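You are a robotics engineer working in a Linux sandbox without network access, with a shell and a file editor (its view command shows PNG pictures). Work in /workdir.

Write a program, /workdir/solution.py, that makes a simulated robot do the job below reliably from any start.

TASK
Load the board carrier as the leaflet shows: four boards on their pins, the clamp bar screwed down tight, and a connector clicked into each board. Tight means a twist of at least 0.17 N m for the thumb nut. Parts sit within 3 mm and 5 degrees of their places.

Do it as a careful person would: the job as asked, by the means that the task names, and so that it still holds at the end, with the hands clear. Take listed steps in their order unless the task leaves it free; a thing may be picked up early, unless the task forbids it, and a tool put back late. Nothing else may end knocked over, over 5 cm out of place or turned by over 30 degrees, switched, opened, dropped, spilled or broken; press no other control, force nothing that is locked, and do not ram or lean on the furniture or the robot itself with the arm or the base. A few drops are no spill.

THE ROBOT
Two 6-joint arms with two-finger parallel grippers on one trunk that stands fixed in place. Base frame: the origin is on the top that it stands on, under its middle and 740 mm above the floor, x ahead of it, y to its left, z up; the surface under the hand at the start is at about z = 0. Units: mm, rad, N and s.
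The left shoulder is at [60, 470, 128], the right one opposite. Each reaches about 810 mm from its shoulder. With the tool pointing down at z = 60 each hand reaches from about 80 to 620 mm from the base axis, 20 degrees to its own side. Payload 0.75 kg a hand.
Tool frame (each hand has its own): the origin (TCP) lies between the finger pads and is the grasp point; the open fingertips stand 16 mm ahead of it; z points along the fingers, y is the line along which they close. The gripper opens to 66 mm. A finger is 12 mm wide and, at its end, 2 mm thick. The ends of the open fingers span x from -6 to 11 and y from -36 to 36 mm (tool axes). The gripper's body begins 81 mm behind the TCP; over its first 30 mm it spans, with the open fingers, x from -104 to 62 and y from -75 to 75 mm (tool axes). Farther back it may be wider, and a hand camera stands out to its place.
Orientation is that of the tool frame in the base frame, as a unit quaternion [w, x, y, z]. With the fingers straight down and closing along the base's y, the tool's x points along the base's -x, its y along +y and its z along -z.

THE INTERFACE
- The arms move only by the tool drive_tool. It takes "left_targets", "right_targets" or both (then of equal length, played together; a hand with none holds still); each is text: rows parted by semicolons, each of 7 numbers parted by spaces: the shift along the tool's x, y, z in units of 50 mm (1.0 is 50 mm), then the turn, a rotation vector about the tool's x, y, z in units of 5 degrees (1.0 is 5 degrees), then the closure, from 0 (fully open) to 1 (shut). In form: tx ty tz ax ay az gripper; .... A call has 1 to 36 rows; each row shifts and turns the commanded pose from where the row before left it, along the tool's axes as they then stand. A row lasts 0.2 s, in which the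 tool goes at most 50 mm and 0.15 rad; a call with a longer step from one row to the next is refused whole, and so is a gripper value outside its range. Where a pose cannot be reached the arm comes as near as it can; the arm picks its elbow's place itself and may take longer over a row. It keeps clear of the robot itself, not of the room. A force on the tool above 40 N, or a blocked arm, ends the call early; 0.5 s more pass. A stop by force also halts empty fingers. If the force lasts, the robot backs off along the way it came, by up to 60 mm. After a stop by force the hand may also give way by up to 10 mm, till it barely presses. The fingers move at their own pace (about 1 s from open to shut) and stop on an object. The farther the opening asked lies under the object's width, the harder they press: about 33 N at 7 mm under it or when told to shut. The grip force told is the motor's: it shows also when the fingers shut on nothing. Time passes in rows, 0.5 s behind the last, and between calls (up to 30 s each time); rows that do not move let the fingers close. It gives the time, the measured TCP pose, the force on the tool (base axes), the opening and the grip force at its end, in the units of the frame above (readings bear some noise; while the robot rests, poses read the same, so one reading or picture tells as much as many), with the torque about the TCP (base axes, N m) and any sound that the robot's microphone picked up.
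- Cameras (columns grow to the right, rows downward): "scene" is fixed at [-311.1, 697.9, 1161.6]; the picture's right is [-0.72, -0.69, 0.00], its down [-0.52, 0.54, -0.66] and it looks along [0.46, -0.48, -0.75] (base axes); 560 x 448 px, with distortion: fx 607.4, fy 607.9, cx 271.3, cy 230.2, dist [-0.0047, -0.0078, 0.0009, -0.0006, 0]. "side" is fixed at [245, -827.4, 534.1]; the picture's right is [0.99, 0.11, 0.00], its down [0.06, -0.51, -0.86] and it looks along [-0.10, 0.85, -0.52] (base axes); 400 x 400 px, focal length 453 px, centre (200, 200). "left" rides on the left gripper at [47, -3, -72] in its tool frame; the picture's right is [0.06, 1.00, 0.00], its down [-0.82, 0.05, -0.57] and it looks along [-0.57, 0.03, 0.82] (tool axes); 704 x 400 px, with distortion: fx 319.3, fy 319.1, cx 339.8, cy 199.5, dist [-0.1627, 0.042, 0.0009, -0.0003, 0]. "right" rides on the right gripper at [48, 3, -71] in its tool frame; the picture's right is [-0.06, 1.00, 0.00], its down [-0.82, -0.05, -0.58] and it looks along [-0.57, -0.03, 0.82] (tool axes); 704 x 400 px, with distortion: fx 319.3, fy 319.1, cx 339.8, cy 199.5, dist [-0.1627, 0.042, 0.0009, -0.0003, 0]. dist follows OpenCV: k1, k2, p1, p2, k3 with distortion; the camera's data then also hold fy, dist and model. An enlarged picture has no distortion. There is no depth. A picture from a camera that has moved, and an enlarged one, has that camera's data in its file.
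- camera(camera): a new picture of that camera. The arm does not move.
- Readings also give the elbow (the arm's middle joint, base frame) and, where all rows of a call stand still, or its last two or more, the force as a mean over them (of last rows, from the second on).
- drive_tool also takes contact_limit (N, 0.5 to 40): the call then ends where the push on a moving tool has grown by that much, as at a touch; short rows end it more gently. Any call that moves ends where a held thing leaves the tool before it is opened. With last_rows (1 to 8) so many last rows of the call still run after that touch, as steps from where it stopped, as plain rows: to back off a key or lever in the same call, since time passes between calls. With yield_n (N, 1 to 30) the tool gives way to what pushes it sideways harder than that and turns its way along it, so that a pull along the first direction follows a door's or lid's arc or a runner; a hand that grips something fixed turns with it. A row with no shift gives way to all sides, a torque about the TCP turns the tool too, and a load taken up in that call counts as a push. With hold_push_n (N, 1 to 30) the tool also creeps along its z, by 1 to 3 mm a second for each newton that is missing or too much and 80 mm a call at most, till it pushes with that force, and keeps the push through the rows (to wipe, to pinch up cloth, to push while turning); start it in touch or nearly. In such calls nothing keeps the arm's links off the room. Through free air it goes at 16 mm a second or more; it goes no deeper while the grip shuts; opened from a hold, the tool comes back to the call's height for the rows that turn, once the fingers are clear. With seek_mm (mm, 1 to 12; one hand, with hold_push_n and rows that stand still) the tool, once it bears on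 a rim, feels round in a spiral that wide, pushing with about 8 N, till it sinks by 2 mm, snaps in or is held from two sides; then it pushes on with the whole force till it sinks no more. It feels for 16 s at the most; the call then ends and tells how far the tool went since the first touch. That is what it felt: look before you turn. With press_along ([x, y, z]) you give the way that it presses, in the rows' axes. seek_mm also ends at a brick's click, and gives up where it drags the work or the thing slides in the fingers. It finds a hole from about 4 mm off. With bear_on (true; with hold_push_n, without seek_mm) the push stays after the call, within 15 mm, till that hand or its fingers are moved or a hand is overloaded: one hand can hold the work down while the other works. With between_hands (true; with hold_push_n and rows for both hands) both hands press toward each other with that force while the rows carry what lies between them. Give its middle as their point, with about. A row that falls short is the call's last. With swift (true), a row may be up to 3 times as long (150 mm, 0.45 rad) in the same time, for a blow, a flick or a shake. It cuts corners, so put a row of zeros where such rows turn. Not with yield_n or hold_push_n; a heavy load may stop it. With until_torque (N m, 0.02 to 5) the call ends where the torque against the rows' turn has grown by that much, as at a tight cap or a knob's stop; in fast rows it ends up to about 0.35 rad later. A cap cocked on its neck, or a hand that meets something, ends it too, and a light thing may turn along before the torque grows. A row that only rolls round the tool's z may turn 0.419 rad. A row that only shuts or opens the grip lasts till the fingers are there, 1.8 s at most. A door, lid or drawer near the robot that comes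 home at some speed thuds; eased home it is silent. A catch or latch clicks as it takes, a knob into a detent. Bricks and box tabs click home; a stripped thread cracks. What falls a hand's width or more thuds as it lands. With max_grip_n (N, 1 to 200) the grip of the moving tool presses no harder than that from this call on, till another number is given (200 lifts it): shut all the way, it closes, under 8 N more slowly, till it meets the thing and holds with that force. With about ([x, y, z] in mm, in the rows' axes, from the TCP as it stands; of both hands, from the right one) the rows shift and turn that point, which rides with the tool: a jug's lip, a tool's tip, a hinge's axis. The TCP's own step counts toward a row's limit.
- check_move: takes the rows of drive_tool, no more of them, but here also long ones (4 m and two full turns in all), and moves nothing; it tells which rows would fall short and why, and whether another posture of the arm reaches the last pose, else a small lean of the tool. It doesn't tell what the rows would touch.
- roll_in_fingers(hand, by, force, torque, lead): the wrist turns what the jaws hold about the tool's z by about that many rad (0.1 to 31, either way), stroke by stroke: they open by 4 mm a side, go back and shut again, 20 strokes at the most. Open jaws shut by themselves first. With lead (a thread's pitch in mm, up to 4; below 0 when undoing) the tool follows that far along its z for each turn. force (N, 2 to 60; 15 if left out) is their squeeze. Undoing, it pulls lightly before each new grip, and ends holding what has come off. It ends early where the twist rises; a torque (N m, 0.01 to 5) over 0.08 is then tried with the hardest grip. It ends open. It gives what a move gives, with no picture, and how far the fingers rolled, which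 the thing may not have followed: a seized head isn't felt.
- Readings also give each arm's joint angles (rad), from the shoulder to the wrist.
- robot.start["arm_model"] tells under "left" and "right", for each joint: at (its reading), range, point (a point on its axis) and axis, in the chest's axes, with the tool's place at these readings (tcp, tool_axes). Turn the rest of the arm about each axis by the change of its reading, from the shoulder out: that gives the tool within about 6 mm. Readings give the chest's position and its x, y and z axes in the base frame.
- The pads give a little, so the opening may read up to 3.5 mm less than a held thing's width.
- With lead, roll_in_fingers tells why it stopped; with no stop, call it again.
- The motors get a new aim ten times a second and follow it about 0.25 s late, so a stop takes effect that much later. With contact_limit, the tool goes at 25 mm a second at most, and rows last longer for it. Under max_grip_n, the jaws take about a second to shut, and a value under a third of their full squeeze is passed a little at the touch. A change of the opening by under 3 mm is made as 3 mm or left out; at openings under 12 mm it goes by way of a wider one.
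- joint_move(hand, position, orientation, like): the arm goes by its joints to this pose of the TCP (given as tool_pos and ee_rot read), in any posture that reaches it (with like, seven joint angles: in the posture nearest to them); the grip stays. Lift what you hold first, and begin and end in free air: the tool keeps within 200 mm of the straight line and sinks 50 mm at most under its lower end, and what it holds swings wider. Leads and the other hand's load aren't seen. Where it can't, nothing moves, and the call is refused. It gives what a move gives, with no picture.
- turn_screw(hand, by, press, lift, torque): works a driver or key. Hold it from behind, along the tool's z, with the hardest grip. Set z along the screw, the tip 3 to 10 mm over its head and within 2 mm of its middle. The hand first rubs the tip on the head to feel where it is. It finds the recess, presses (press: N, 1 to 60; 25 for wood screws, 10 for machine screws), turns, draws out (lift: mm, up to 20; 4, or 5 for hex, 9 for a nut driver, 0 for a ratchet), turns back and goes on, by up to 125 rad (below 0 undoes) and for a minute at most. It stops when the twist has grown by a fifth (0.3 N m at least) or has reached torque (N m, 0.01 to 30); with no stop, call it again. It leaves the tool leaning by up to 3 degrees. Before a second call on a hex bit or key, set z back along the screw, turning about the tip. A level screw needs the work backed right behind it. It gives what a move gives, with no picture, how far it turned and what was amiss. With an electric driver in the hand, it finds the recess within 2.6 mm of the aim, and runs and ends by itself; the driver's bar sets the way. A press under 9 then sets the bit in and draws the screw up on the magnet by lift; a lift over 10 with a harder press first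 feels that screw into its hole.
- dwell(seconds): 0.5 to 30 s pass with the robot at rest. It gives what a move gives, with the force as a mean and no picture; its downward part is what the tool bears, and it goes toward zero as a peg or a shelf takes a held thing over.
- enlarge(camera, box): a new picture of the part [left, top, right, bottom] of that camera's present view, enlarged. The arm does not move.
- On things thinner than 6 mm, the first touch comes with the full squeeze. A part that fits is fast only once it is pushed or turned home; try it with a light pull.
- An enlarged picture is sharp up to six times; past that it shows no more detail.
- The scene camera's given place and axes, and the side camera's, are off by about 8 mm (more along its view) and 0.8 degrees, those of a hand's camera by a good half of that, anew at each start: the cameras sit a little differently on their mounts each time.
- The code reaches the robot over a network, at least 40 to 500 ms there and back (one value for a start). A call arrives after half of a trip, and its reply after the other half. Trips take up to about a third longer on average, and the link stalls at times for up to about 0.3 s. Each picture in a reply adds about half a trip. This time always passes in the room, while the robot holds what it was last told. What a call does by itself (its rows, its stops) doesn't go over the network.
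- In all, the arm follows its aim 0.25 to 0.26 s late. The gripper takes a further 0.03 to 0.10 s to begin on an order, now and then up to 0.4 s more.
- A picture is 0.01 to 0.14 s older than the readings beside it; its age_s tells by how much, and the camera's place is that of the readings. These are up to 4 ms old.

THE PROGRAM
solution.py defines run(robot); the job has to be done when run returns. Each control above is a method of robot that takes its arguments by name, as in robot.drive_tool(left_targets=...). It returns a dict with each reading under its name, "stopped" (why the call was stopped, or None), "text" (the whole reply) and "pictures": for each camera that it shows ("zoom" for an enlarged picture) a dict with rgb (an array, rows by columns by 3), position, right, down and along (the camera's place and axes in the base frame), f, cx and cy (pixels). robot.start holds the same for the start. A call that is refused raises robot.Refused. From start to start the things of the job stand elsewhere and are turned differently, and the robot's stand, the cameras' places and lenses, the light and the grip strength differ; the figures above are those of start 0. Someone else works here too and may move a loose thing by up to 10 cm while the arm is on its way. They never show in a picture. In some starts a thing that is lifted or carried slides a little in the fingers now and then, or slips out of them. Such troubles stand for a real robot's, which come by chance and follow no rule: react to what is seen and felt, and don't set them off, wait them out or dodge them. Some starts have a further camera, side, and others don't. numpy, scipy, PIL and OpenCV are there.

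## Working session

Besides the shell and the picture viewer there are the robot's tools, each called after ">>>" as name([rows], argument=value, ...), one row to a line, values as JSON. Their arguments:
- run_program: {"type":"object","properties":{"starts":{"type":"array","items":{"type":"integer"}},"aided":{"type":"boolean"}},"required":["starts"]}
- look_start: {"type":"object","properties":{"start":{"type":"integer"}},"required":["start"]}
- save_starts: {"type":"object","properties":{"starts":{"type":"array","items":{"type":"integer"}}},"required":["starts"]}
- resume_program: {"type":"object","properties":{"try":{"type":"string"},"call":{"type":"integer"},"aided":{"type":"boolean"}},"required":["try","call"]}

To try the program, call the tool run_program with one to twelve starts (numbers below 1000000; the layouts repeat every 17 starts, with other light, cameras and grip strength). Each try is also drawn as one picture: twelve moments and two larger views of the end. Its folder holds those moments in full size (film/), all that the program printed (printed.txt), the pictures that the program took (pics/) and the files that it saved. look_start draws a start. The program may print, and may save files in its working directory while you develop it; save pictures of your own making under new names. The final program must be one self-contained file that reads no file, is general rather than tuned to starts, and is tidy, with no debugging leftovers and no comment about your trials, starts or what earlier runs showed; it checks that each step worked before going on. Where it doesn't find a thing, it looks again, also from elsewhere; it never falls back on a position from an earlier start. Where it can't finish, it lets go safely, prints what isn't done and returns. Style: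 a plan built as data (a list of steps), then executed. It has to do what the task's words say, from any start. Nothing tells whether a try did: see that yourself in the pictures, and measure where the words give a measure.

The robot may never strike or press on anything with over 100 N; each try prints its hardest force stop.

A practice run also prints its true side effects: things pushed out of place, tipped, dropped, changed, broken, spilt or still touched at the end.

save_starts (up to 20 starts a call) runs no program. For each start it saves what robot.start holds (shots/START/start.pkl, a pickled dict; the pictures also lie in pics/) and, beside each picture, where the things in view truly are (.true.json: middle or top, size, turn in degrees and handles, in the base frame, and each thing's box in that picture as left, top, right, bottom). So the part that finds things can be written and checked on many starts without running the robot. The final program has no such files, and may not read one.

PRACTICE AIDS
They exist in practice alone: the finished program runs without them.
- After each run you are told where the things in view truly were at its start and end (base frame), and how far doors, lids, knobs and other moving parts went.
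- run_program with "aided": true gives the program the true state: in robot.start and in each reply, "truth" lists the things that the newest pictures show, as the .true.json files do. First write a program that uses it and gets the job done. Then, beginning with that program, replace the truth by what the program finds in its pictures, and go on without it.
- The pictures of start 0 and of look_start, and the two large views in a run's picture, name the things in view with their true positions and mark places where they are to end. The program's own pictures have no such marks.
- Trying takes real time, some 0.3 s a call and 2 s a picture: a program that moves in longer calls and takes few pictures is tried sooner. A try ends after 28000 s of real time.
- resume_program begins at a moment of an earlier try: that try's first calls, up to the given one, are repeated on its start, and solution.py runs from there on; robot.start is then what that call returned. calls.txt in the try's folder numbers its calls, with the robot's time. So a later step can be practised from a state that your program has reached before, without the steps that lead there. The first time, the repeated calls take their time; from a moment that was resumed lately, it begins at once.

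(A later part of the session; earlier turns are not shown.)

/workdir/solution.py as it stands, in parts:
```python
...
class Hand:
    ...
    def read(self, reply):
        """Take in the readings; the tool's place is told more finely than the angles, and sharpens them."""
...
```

View /workdir/runs/057_start144/film.png

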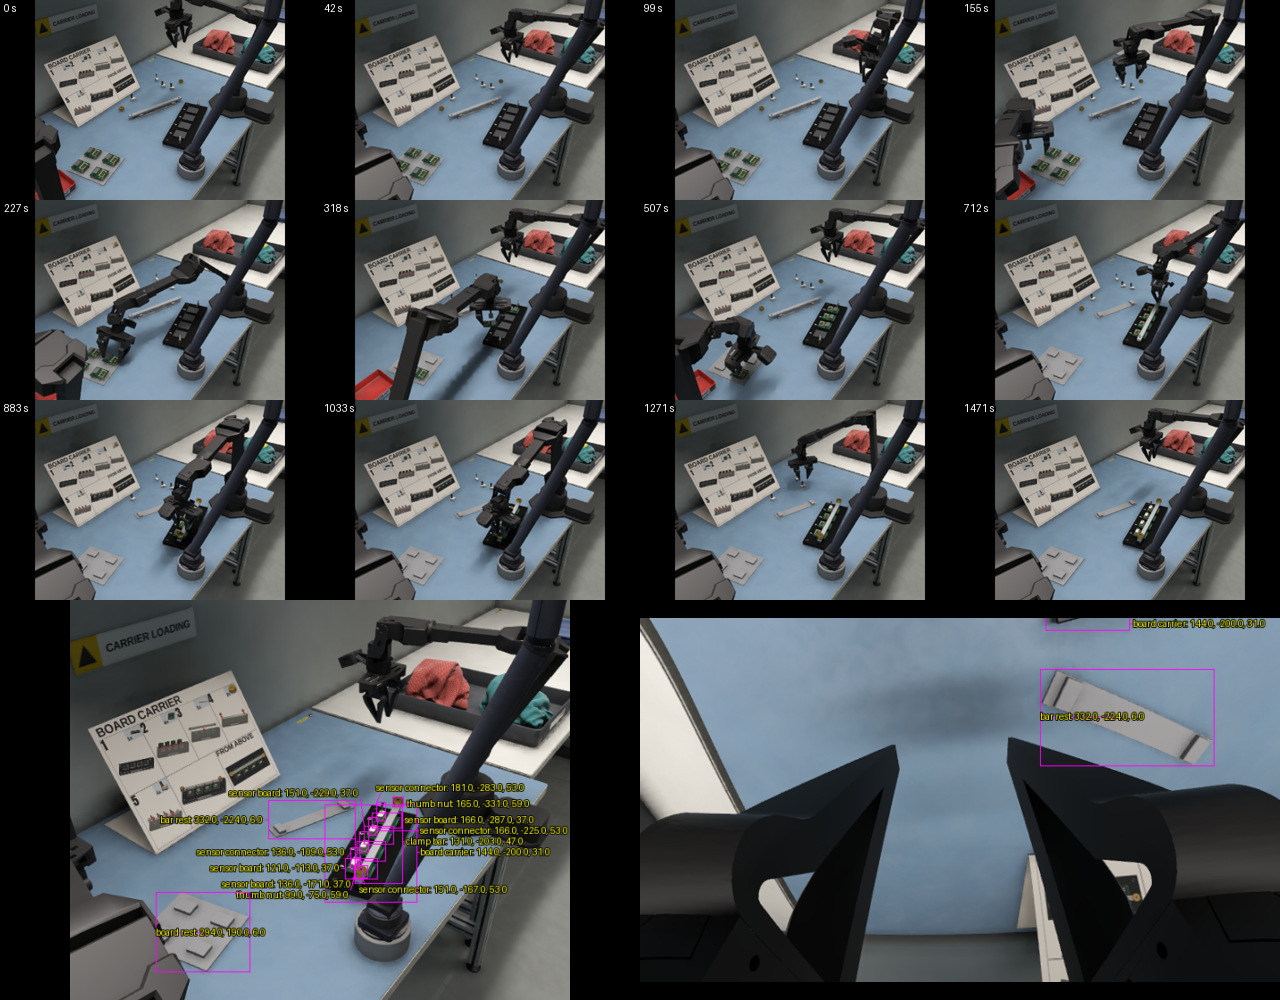

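View /workdir/runs/057_start137/film.png

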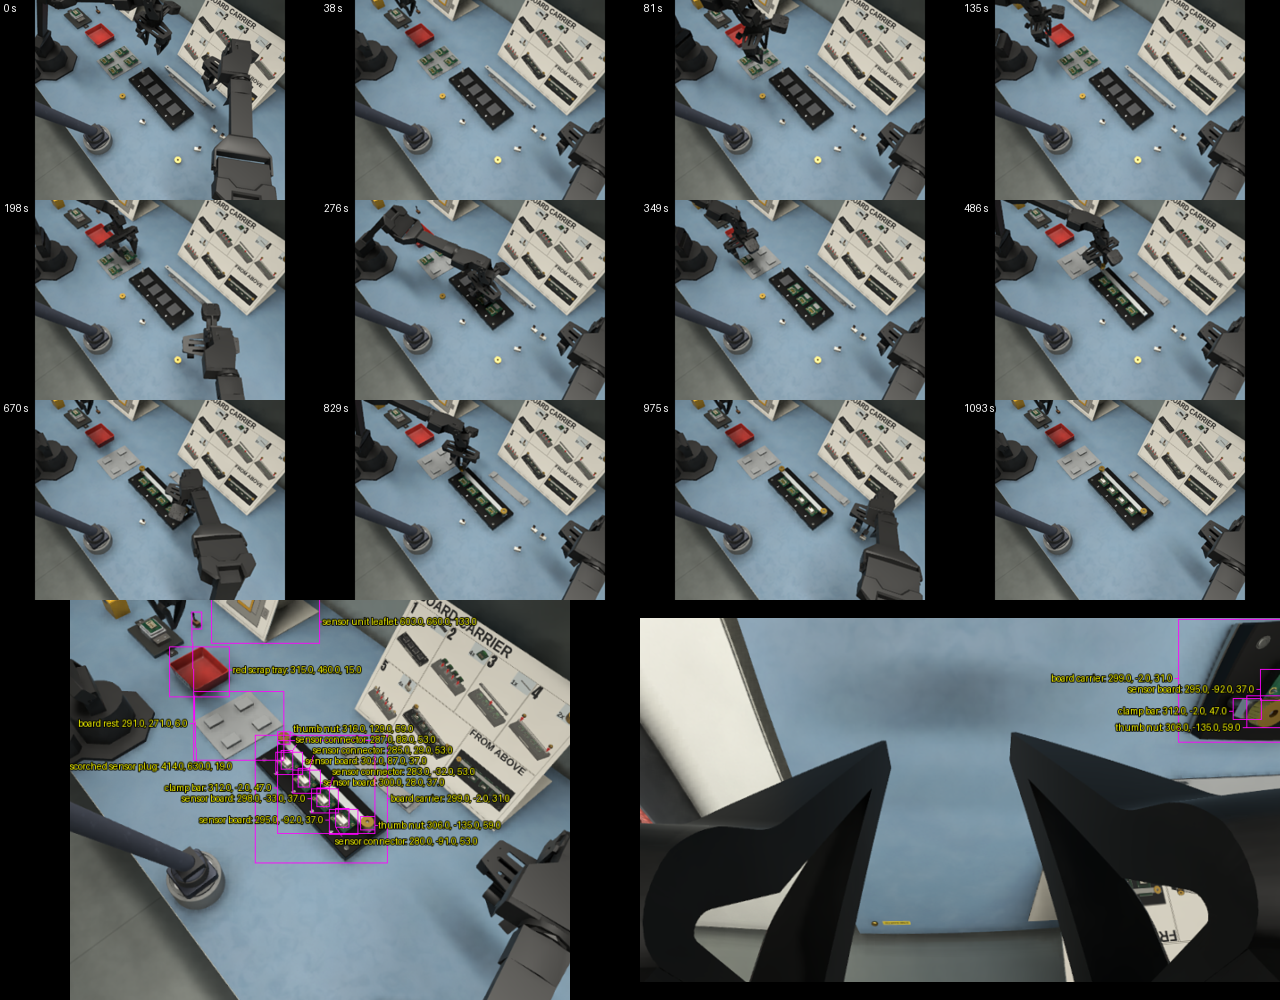

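```bash
cd /workdir; cat > /tmp/meas.py <<'E'
import numpy as np
R={
144:((144,-200,105),[(121,-113,105),(166,-287,104),(151,-229,104),(136,-171,105)],(131,-203,-75),[(136,-109,105),(181,-283,104),(151,-167,104),(166,-225,104)],[(99,-75),(165,-331)]),
145:((179,-196,156),[(206,-208,156),(96,-159,156),(151,-184,156),(261,-232,156)],(173,-207,-24),[(102,-145,156),(212,-194,156),(267,-218,157),(157,-170,156)],[(53,-154),(295,-260)]),
139:((244,-32,79),[(249,-3,79),(238,-62,79),(260,56,79),(227,-121,80)],(231,-30,79),[(242,-124,79),(253,-65,79),(275,53,79),(264,-6,79)],[(256,99),(207,-160)]),
141:((179,31,106),[(171,60,106),(204,-56,106),(154,117,106),(188,2,106)],(167,27,-74),[(169,122,106),(185,64,106),(203,7,106),(219,-51,106)],[(204,-99),(131,155)]),
143:((216,48,-125),[(268,122,-125),(165,-25,-125),(234,72,-125),(199,23,-125)],(227,41,55),[(256,130,-125),(221,81,-125),(152,-17,-125),(187,32,-125)],[(150,-67),(302,149)]),
137:((299,-2,-92),[(302,87,-92),(298,-33,-92),(300,28,-92),(295,-92,-92)],(312,-2,-92),[(283,-32,-92),(280,-91,-92),(285,29,-93),(287,88,-92)],[(316,129),(306,-135)]),
}
for s,(c,b,bar,k,n) in R.items():
    a=np.radians(c[2]); M=np.array([[np.cos(a),np.sin(a)],[-np.sin(a),np.cos(a)]])
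    f=lambda L: sorted(tuple(np.round(M@(np.array(p[:2])-c[:2]),1).tolist()) for p in L)
    print(s,'boards',f(b),'\n    bar',f([bar]),'nuts',f(n),'\n    conn',f(k),'max turn',max(abs(p[2]-c[2]) for p in b+k), (bar[2]-c[2])%180)
E
python3 /tmp/meas.py; sed -n 401,470p solution.py | grep -n -i -E 'SEAT|STUD|PIN|SOCK|SLOT' | head -20; for s in 132 133 134; do echo == $s; cat runs/056_start$s/printed.txt | head -16; ls runs/056_start$s/pics | wc -l; ls runs/056_start$s/film; done; head -3 runs/056_start133/calls.txt | cut -c1-250
```

```text
144 boards [(-89.7, 1.3), (-29.8, 0.7), (30.1, 0.2), (90.0, -0.3)] 
    bar [(0.5, 13.3)] nuts [(-132.0, 13.6), (132.4, 11.1)] 
    conn [(-89.7, -14.3), (-29.8, -14.8), (30.1, -15.3), (90.0, -15.8)] max turn 1 0
145 boards [(-89.6, -0.5), (-29.5, -0.0), (30.5, 0.4), (90.9, -0.0)] 
    bar [(1.0, 12.5)] nuts [(-132.0, 11.3), (132.2, 12.9)] 
    conn [(-89.3, -15.7), (-29.3, -15.2), (30.7, -14.8), (91.1, -15.3)] max turn 1 0
139 boards [(-90.6, -0.3), (-30.6, 0.2), (29.4, 0.6), (89.4, 1.1)] 
    bar [(-0.5, 13.1)] nuts [(-132.7, 11.9), (130.9, 13.2)] 
    conn [(-90.7, -15.6), (-30.7, -15.1), (29.3, -14.7), (89.4, -14.2)] max turn 1 0
141 boards [(-90.5, -0.1), (-30.4, -0.7), (30.1, -0.3), (89.6, 0.3)] 
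    bar [(-0.5, 12.6)] nuts [(-131.9, 11.8), (132.4, 12.0)] 
    conn [(-89.8, -15.8), (-29.7, -16.5), (30.1, -14.9), (90.2, -15.5)] max turn 0 0
143 boards [(-90.4, 0.2), (-30.0, 1.0), (30.2, 0.4), (89.1, 0.1)] 
    bar [(-0.6, 13.0)] nuts [(-132.1, 12.5), (132.1, 11.9)] 
    conn [(-90.1, -14.3), (-29.9, -14.8), (29.7, -14.6), (90.0, -15.1)] max turn 0 0
137 boards [(-89.1, -0.1), (-30.0, -0.0), (31.0, 0.1), (90.1, -0.9)] 
    bar [(-0.5, 13.0)] nuts [(-131.5, 12.4), (132.7, 11.6)] 
    conn [(-89.5, -15.1), (-30.5, -15.1), (30.5, -14.9), (89.6, -15.9)] max turn 1 0
4:PAD_TOP, SPACER_TOP, BAR_LEVEL, THREAD_START, STUD_TOP = 32.1, 42.9, 42.5, 57.6, 63.0
6:PINS = ((-18, -23), (18, -1))
7:STUDS = ((-132, 12), (132, 12))
8:SOCKET = (0, -14, 1.6)
66:    It lies at its level over the bench. Let down onto its seat, it meets it at the height of its entry,
== 132
done: cameras checked
done: carrier and parts found
done: board 1 on its pins
done: board 2 on its pins
done: board 3 on its pins
done: board 4 on its pins
done: clamp bar on the studs
done: thumb nut 1 on its stud
done: thumb nut 1 run down
setback at 'thumb nut 2 on its stud': the left hand was stopped: stopped in row 4 (left hand): the held thing left the tool; the commanded pose is now the measured one
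done: thumb nut 2 on its stud
done: thumb nut 2 run down
the nut took a twist of 0.26 N m
done: thumb nut 2 tight
the nut took a twist of 0.30 N m
done: thumb nut 1 tight
274
00_0s.png
01_41s.png
02_85s.png
03_146s.png
04_214s.png
05_314s.png
06_440s.png
07_604s.png
08_833s.png
09_980s.png
10_1144s.png
11_1281s.png
== 133
done: cameras checked
done: carrier and parts found
done: board 4 on its pins
done: board 3 on its pins
done: board 2 on its pins
done: board 1 on its pins
done: clamp bar on the studs
setback at 'thumb nut 1 on its stud': the nut is not seen where it should be
done: thumb nut 1 on its stud
done: thumb nut 1 run down
done: thumb nut 2 on its stud
done: thumb nut 2 run down
the nut took a twist of 0.26 N m
done: thumb nut 2 tight
the nut took a twist of 0.26 N m
done: thumb nut 1 tight
314
00_0s.png
01_42s.png
02_85s.png
03_159s.png
04_234s.png
05_323s.png
06_449s.png
07_632s.png
08_824s.png
09_1028s.png
10_1208s.png
11_1379s.png
== 134
done: cameras checked
done: carrier and parts found
done: board 1 on its pins
done: board 2 on its pins
done: board 3 on its pins
done: board 4 on its pins
done: clamp bar on the studs
setback at 'thumb nut 1 on its stud': the nut is not in the right hand
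done: thumb nut 1 on its stud
done: thumb nut 1 run down
done: thumb nut 2 on its stud
done: thumb nut 2 run down
the nut took a twist of 0.29 N m
done: thumb nut 2 tight
the nut took a twist of 0.25 N m
done: thumb nut 1 tight
274
00_0s.png
01_40s.png
02_96s.png
03_151s.png
04_209s.png
05_331s.png
06_465s.png
07_721s.png
08_842s.png
09_983s.png
10_1214s.png
11_1413s.png
1 0.9 s joint_move
2 5.4 s drive_tool
3 6.4 s joint_move
```

View /workdir/runs/056_start133/film.png

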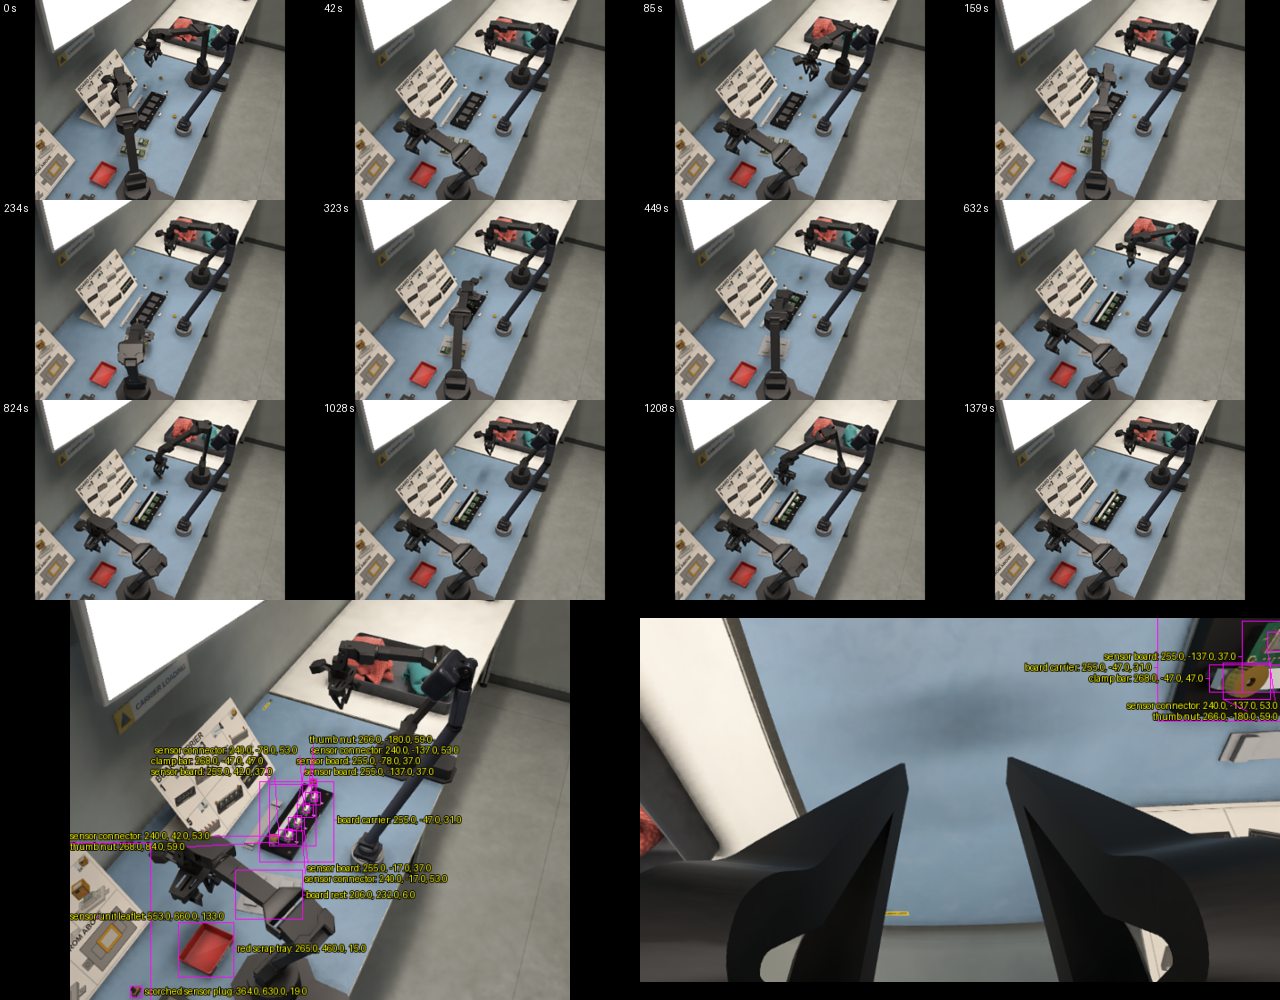

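View /workdir/runs/056_start134/film.png

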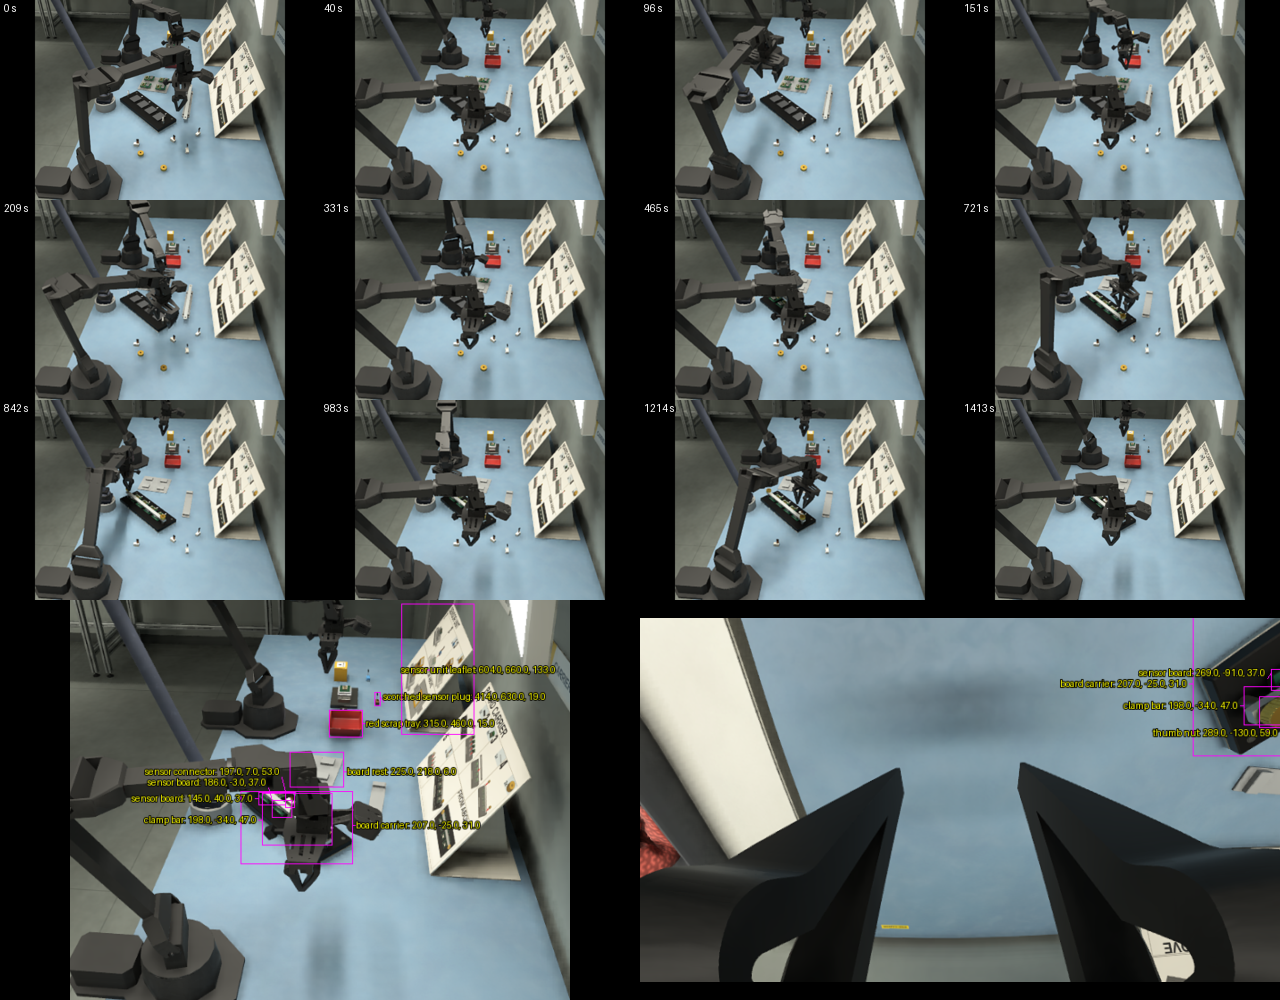

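```bash
cd /workdir; ls runs/056_start134/pics | grep png | tr '\n' ' '; echo; ls runs/056_start133/pics | grep png | tr '\n' ' '; echo; cat tile.py; grep -n "is not in the\|is not seen where" solution.py
```

```text
000_left.png 000_right.png 000_scene.png 000_side.png 006_left.png 008_right.png 012_left.png 014_left.png 017_left.png 019_left.png 022_left.png 029_right.png 031_right.png 034_right.png 036_right.png 039_right.png 045_zoom.png 047_zoom.png 051_zoom.png 054_zoom.png 059_zoom.png 061_zoom.png 064_zoom.png 066_zoom.png 069_zoom.png 070_zoom.png 072_zoom.png 073_zoom.png 076_zoom.png 077_zoom.png 079_zoom.png 080_zoom.png 083_zoom.png 084_zoom.png 088_zoom.png 089_zoom.png 091_zoom.png 092_zoom.png 095_zoom.png 096_zoom.png 098_zoom.png 099_zoom.png 102_zoom.png 103_zoom.png 105_zoom.png 106_zoom.png 109_zoom.png 110_zoom.png 114_zoom.png 119_zoom.png 129_zoom.png 132_zoom.png 144_zoom.png 152_zoom.png 157_zoom.png 162_zoom.png 171_zoom.png 173_zoom.png 185_zoom.png 193_zoom.png 196_zoom.png 200_zoom.png 208_zoom.png 211_zoom.png 221_zoom.png 231_zoom.png 234_zoom.png 238_zoom.png 247_zoom.png 250_zoom.png 260_zoom.png 270_zoom.png 275_zoom.png 279_zoom.png 288_zoom.png 292_zoom.png 293_zoom.png 315_zoom.png 320_zoom.png 324_zoom.png 334_zoom.png 335_zoom.png 338_zoom.png 341_zoom.png 345_zoom.png 370_zoom.png 371_zoom.png 373_zoom.png 377_zoom.png 382_zoom.png 406_zoom.png 407_zoom.png 409_zoom.png 412_zoom.png 416_zoom.png 424_zoom.png 426_zoom.png 435_zoom.png 443_zoom.png 447_zoom.png 482_zoom.png 486_zoom.png 490_zoom.png 498_zoom.png 504_zoom.png 513_zoom.png 520_zoom.png 524_zoom.png 601_zoom.png 604_zoom.png 641_zoom.png 646_zoom.png 700_zoom.png 703_zoom.png 707_zoom.png 714_zoom.png 716_zoom.png 723_zoom.png 733_zoom.png 737_zoom.png 741_zoom.png 749_zoom.png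 751_zoom.png 759_zoom.png 769_zoom.png 772_zoom.png 777_zoom.png 785_zoom.png 788_zoom.png 798_zoom.png 809_zoom.png 812_zoom.png 817_zoom.png 825_zoom.png 827_zoom.png 835_zoom.png 846_zoom.png 
000_left.png 000_right.png 000_scene.png 000_side.png 008_left.png 009_right.png 013_left.png 015_left.png 018_left.png 020_left.png 023_left.png 030_right.png 032_right.png 035_right.png 037_right.png 040_right.png 046_zoom.png 048_zoom.png 051_zoom.png 054_zoom.png 059_zoom.png 061_zoom.png 064_zoom.png 066_zoom.png 069_zoom.png 070_zoom.png 072_zoom.png 073_zoom.png 076_zoom.png 077_zoom.png 079_zoom.png 080_zoom.png 083_zoom.png 084_zoom.png 087_zoom.png 088_zoom.png 092_zoom.png 093_zoom.png 095_zoom.png 096_zoom.png 100_zoom.png 101_zoom.png 104_zoom.png 105_zoom.png 107_zoom.png 109_zoom.png 111_zoom.png 113_zoom.png 114_zoom.png 116_zoom.png 117_zoom.png 120_zoom.png 121_zoom.png 126_zoom.png 130_zoom.png 139_zoom.png 144_zoom.png 155_zoom.png 163_zoom.png 168_zoom.png 172_zoom.png 181_zoom.png 184_zoom.png 198_zoom.png 206_zoom.png 209_zoom.png 214_zoom.png 222_zoom.png 225_zoom.png 237_zoom.png 245_zoom.png 249_zoom.png 253_zoom.png 259_zoom.png 264_zoom.png 275_zoom.png 284_zoom.png 288_zoom.png 294_zoom.png 303_zoom.png 308_zoom.png 309_zoom.png 330_zoom.png 334_zoom.png 342_left.png 344_left.png 346_left.png 348_left.png 350_left.png 355_right.png 358_right.png 360_right.png 362_right.png 364_right.png 368_zoom.png 371_zoom.png 372_zoom.png 374_zoom.png 376_zoom.png 377_zoom.png 379_zoom.png 380_zoom.png 382_zoom.png 383_zoom.png 385_zoom.png 386_zoom.png 388_zoom.png 389_zoom.png 395_zoom.png 399_zoom.png 406_zoom.png 408_zoom.png 423_zoom.png 430_zoom.png 434_zoom.png 472_zoom.png 476_zoom.png 481_zoom.png 489_zoom.png 493_zoom.png 503_zoom.png 511_zoom.png 516_zoom.png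 555_zoom.png 559_zoom.png 586_zoom.png 592_zoom.png 616_zoom.png 621_zoom.png 625_zoom.png 633_zoom.png 636_zoom.png 643_zoom.png 653_zoom.png 657_zoom.png 661_zoom.png 669_zoom.png 671_zoom.png 678_zoom.png 690_zoom.png 693_zoom.png 697_zoom.png 705_zoom.png 709_zoom.png 717_zoom.png 729_zoom.png 732_zoom.png 736_zoom.png 747_zoom.png 750_zoom.png 764_zoom.png 767_zoom.png 771_zoom.png 780_zoom.png 782_zoom.png 790_zoom.png 801_zoom.png 
import cv2,sys,numpy as np,os
def tile(fs,out,cols=2,scale=1.0):
    ims=[]
    for f in fs:
        im=cv2.imread(f) if isinstance(f,str) else f
        if scale!=1: im=cv2.resize(im,None,fx=scale,fy=scale,interpolation=cv2.INTER_AREA if scale<1 else cv2.INTER_CUBIC)
        if isinstance(f,str): cv2.putText(im,os.path.basename(f)[:-4],(4,14),0,0.45,(0,255,255),1)
        ims.append(im)
    h=max(i.shape[0] for i in ims); w=max(i.shape[1] for i in ims)
    ims=[cv2.copyMakeBorder(i,0,h-i.shape[0],0,w-i.shape[1],0) for i in ims]
    while len(ims)%cols: ims.append(np.zeros_like(ims[0]))
    cv2.imwrite(out,np.vstack([np.hstack(ims[i:i+cols]) for i in range(0,len(ims),cols)]))
if __name__=='__main__':
    tile(sys.argv[4:],sys.argv[1],int(sys.argv[2]),float(sys.argv[3]))
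1722:        raise Setback(f"the {thing.kind.name} is not seen where it should be")
1775:        raise Setback(f"the {thing.kind.name} is not in the {hand.name} hand")
```

```bash
cd /workdir; P=runs/056_start134/pics; python3 tile.py v/f134.png 4 0.5 $(for n in 315 320 324 334 335 338 341 345 370 371 373 377 382 406 407 409 412 416 424 426 435 443 447 846; do echo $P/${n}_zoom.png; done); P=runs/056_start133/pics; python3 tile.py v/f133.png 3 0.6 $P/330_zoom.png $P/334_zoom.png $P/368_zoom.png $P/395_zoom.png $P/399_zoom.png $P/406_zoom.png; sed -n 1718,1790p solution.py; sed -n 320,430p runs/056_start134/calls.txt | tr '\n' ';'
```

```text
# ---------------------------------------------------------------- looking at parts

def seen(fit, thing, least=0.35):
    if fit.found < least or fit.length < 0.3 * min(thing.kind.outline, 500):
        raise Setback(f"the {thing.kind.name} is not seen where it should be")
    return fit.T


def see_resting(bench, view, thing, reach, least=0.35):
    """Bring the pose of a part that is not in a hand up to date from a picture."""
    yaws = (0,) if reach < 4 or thing.kind in (NUT, BAR, CARRIER) else (0, -4, 4)
    T = thing.T if thing.askew else level_pose(thing.T, 0 if thing.kind is CARRIER else thing.T[2, 3])
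    guesses = [raised(turned(T, yaw), mm) for yaw in yaws for mm in (0, -2, 2)]
    lean = 4 if thing.askew else 0.4
    fit = bench.sight(view, thing, guesses, spread((reach, reach, 2.5), (lean, lean, 3)), reach, 0.6 if reach >= 4 else 0.3)
    if abs(apart(T, fit.T)[2]) > 8:
        raise Setback(f"the {thing.kind.name} is not seen at the height where it should be")
    thing.put(seen(fit, thing, least), thing.parent)


def see_held(bench, view, thing, loosely):
    """Find how a part sits in the fingers; it may have slid, or swung about the line between the pads."""
    T = view.tool @ thing.local
    swings = ((0, -2, 2, -4, 4) if thing.kind is BAR else (0, -5, 5, -10, 10)) if loosely else (0,)
    pivot = view.tool @ pose((0, 0, 10))
    guesses = [pivot @ pose(turn=spin([0, np.radians(swing), 0])) @ inverse(pivot) @ T for swing in swings]
    doubt = spread((2, 0.7, 2), (1.5, 4, 2)) * (1 if loosely else 0.5)
    across = thing.local[:3, :3].T ** 2
    doubt = np.sqrt(np.r_[across @ doubt[:3] ** 2, across @ doubt[3:] ** 2])
    fit = bench.sight(view, thing, guesses, doubt, 5 if loosely else 2, 0.4 if loosely else 0.3, None)
    thing.local = inverse(view.tool) @ seen(fit, thing)


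def see_seat(bench, view, seat, reach):
    """Measure the carrier and then, for a socket, its board within the play of the pins."""
    if seat.parent:
        see_resting(bench, view, bench.carrier, reach)
        if seat.parent.kind is BOARD:
            board = seat.parent
            fit = bench.sight(view, board, [board.T], spread((0.3, 0.3, 0.1), (0.1, 0.1, 0.5)), 0.5, 0.3, keep=1)
            if fit.found > 0.5 and norm(apart(board.T, fit.T)[:3]) < 0.8:
                board.put(fit.T, bench.carrier)


def seat_surroundings(thing, seat):
    if thing.kind is BAR and seat.parent:
        return np.vstack([thing.corners, seat.parent.corners])
    wide = {BOARD: 50, CONNECTOR: 36}.get(thing.kind, 40)
    return np.vstack([thing.corners, apply(seat.T, block((-wide, wide), (-wide, wide), (-3, 0)))])


def is_holding(hand, width):
    return hand.closure == 1 and width - 4.5 < hand.opening < width + 2


def check_grip(hand, thing, width):
    if not is_holding(hand, width):
        raise Setback(f"the {thing.kind.name} is not in the {hand.name} hand")


def look_at_seat(bench, thing, seat, move, loosely, reach=3):
    """Measure a held part and its seat in one picture."""
    check_grip(move.hand, thing, move.hold.width)
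    view = move.hand.snap(seat_surroundings(thing, seat), 4)
    see_held(bench, view, thing, loosely)
    see_seat(bench, view, seat, reach)


def lengthwise(T, eye, point):
    """What share of a line of sight runs along a pose's x."""
    return abs((point - eye) @ T[:3, 0]) / norm(point - eye)


320 584.8 s drive_tool;321 585.9 s drive_tool;322 587.1 s drive_tool;323 590.1 s drive_tool;324 594.8 s drive_tool;325 596.2 s drive_tool;326 596.5 s enlarge;327 598.4 s enlarge;328 604.5 s drive_tool;329 604.8 s enlarge;330 606.8 s drive_tool;331 614.9 s drive_tool;332 615.2 s enlarge;333 616.4 s drive_tool;334 618.3 s drive_tool;335 619.3 s drive_tool;336 620.5 s drive_tool;337 620.9 s enlarge;338 622.5 s drive_tool;339 623.6 s drive_tool;340 625.0 s drive_tool;341 627.8 s drive_tool;342 628.9 s drive_tool;343 634.1 s drive_tool;344 635.6 s drive_tool;345 636.7 s drive_tool;346 637.9 s drive_tool;347 639.1 s drive_tool;348 640.3 s drive_tool;349 641.5 s drive_tool;350 642.7 s drive_tool;351 644.0 s drive_tool;352 645.0 s drive_tool;353 646.1 s drive_tool;354 647.1 s drive_tool;355 648.6 s drive_tool;356 651.7 s drive_tool;357 652.8 s drive_tool;358 658.6 s drive_tool;359 660.1 s drive_tool;360 660.4 s enlarge;361 662.2 s enlarge;362 668.3 s drive_tool;363 668.6 s enlarge;364 670.4 s drive_tool;365 674.2 s drive_tool;366 674.6 s enlarge;367 675.8 s drive_tool;368 677.5 s drive_tool;369 678.6 s drive_tool;370 678.9 s enlarge;371 680.8 s drive_tool;372 681.8 s drive_tool;373 683.4 s drive_tool;374 686.2 s drive_tool;375 687.4 s drive_tool;376 693.9 s drive_tool;377 694.3 s enlarge;378 696.1 s drive_tool;379 696.5 s enlarge;380 698.5 s drive_tool;381 699.5 s drive_tool;382 700.7 s drive_tool;383 702.1 s drive_tool;384 703.4 s drive_tool;385 704.7 s drive_tool;386 705.9 s drive_tool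;387 707.1 s drive_tool;388 707.5 s enlarge;389 709.4 s drive_tool;390 710.4 s drive_tool;391 712.0 s drive_tool;392 713.3 s drive_tool;393 714.5 s drive_tool;394 717.6 s drive_tool;395 718.6 s drive_tool;396 719.0 s enlarge;397 720.6 s drive_tool;398 727.7 s drive_tool;399 728.0 s enlarge;400 729.9 s drive_tool;401 731.7 s drive_tool;402 733.0 s drive_tool;403 734.0 s drive_tool;404 735.3 s drive_tool;405 736.8 s drive_tool;406 740.2 s drive_tool;407 741.4 s drive_tool;408 744.9 s drive_tool;409 746.1 s drive_tool;410 749.5 s drive_tool;411 750.7 s drive_tool;412 754.2 s drive_tool;413 755.4 s drive_tool;414 758.9 s drive_tool;415 760.1 s drive_tool;416 763.5 s drive_tool;417 764.8 s drive_tool;418 769.0 s drive_tool;419 770.3 s drive_tool;420 773.9 s drive_tool;421 775.2 s drive_tool;422 778.6 s drive_tool;423 779.9 s drive_tool;424 783.3 s drive_tool;425 784.7 s drive_tool;426 786.3 s drive_tool;427 789.3 s drive_tool;428 790.6 s drive_tool;429 791.6 s drive_tool;430 792.9 s drive_tool;
```

View /workdir/v/f134.png

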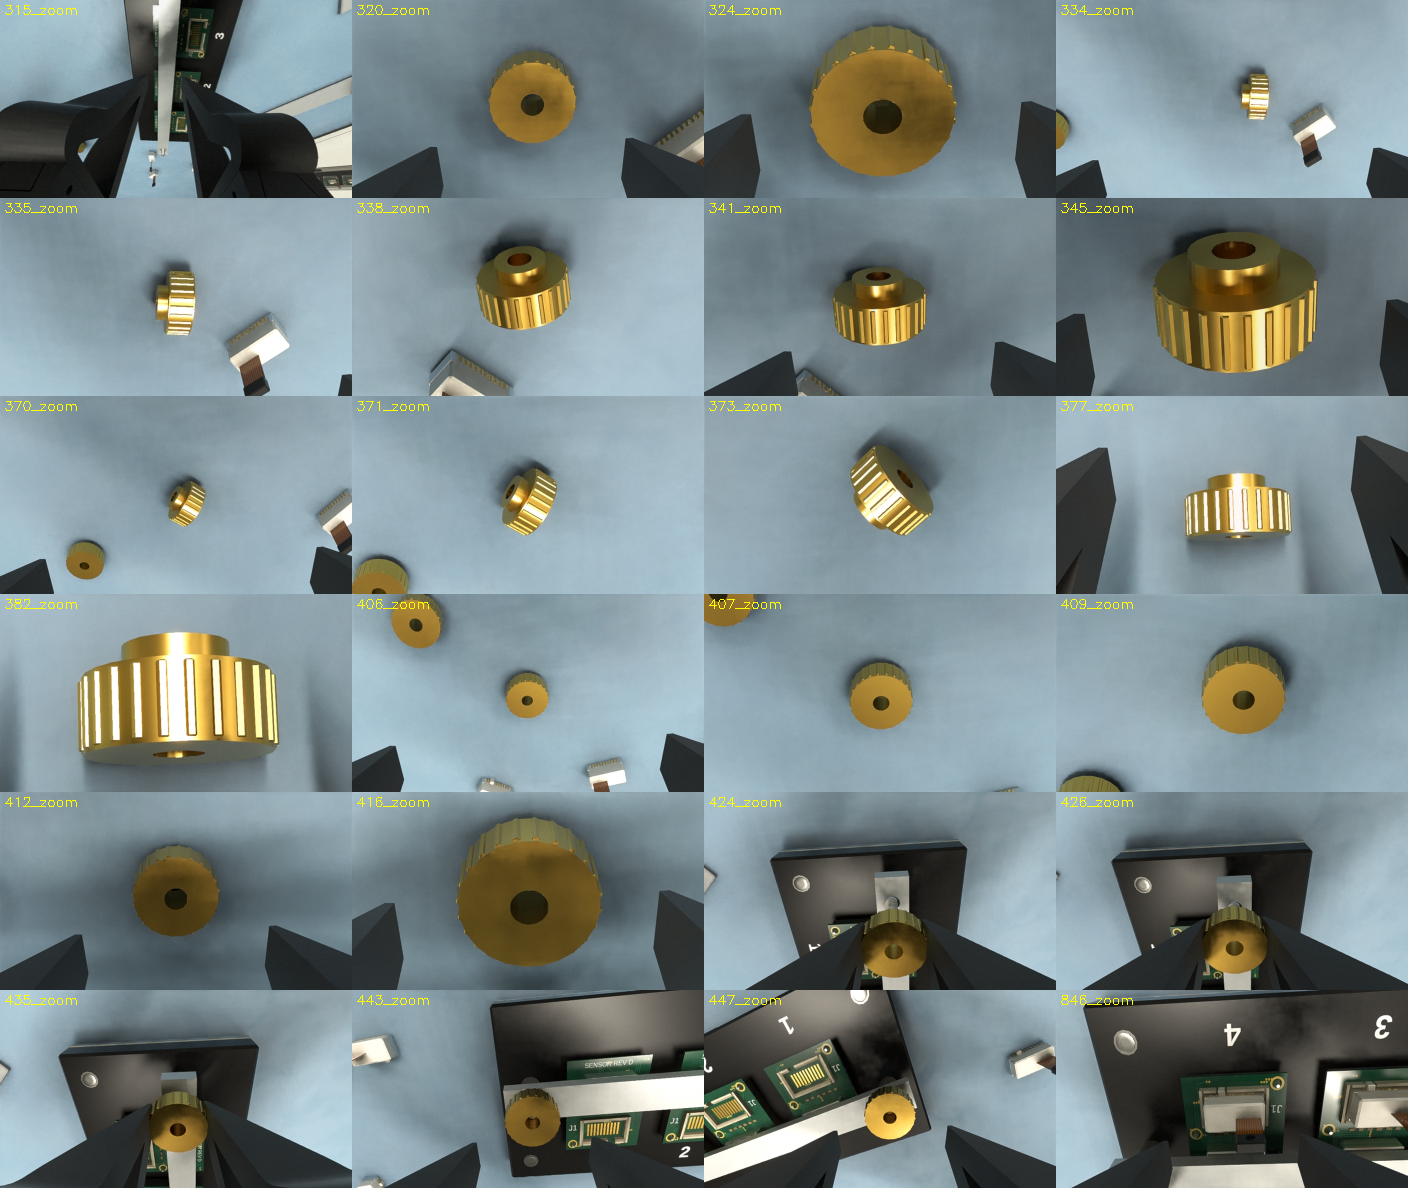

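View /workdir/v/f133.png

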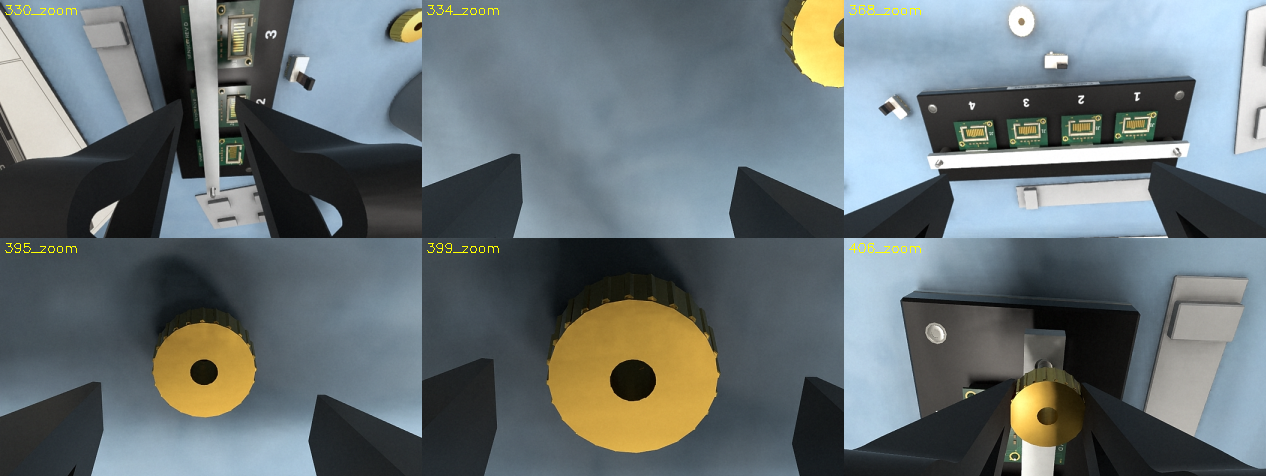

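```bash
cd /workdir; P=runs/056_start134/pics; python3 tile.py v/f134b.png 3 0.6 $P/641_zoom.png $P/700_zoom.png $P/733_zoom.png $P/769_zoom.png $P/809_zoom.png $P/846_zoom.png; tail -8 runs/056_start134/printed.txt; python3 -c "import ast;ast.parse(open('solution.py').read());print('ok')"; grep -n -E "open\(|truth|pickle|imwrite|imread|np\.load|DEV" solution.py; cmp solution.py runs/057_start137/solution.py && echo same
```

```text
done: thumb nut 2 tight
the nut took a twist of 0.25 N m
done: thumb nut 1 tight
done: connector clicked into board 1
done: connector clicked into board 2
done: connector clicked into board 3
done: connector clicked into board 4
done: hands clear
ok
same
```

View /workdir/v/f134b.png

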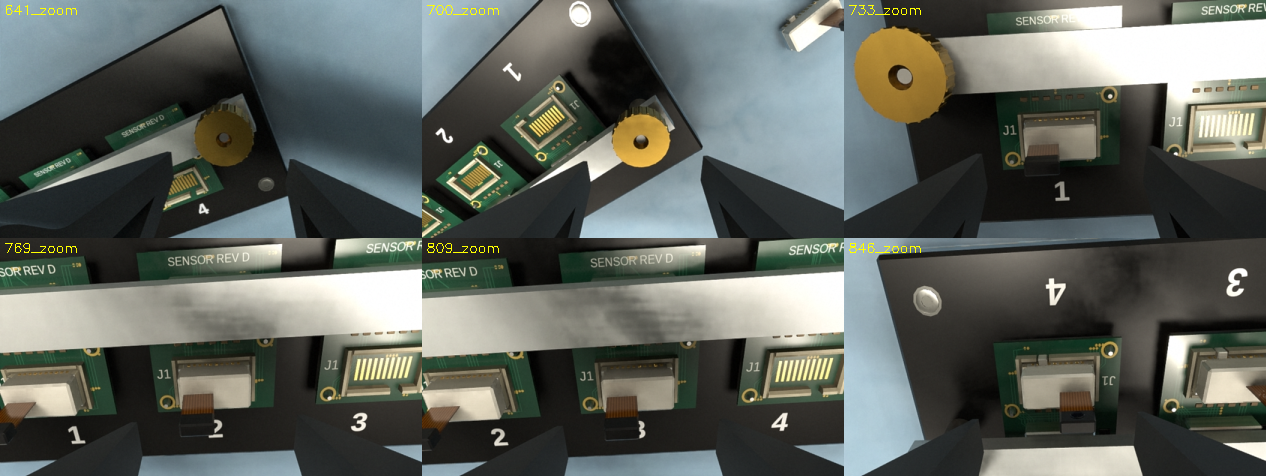

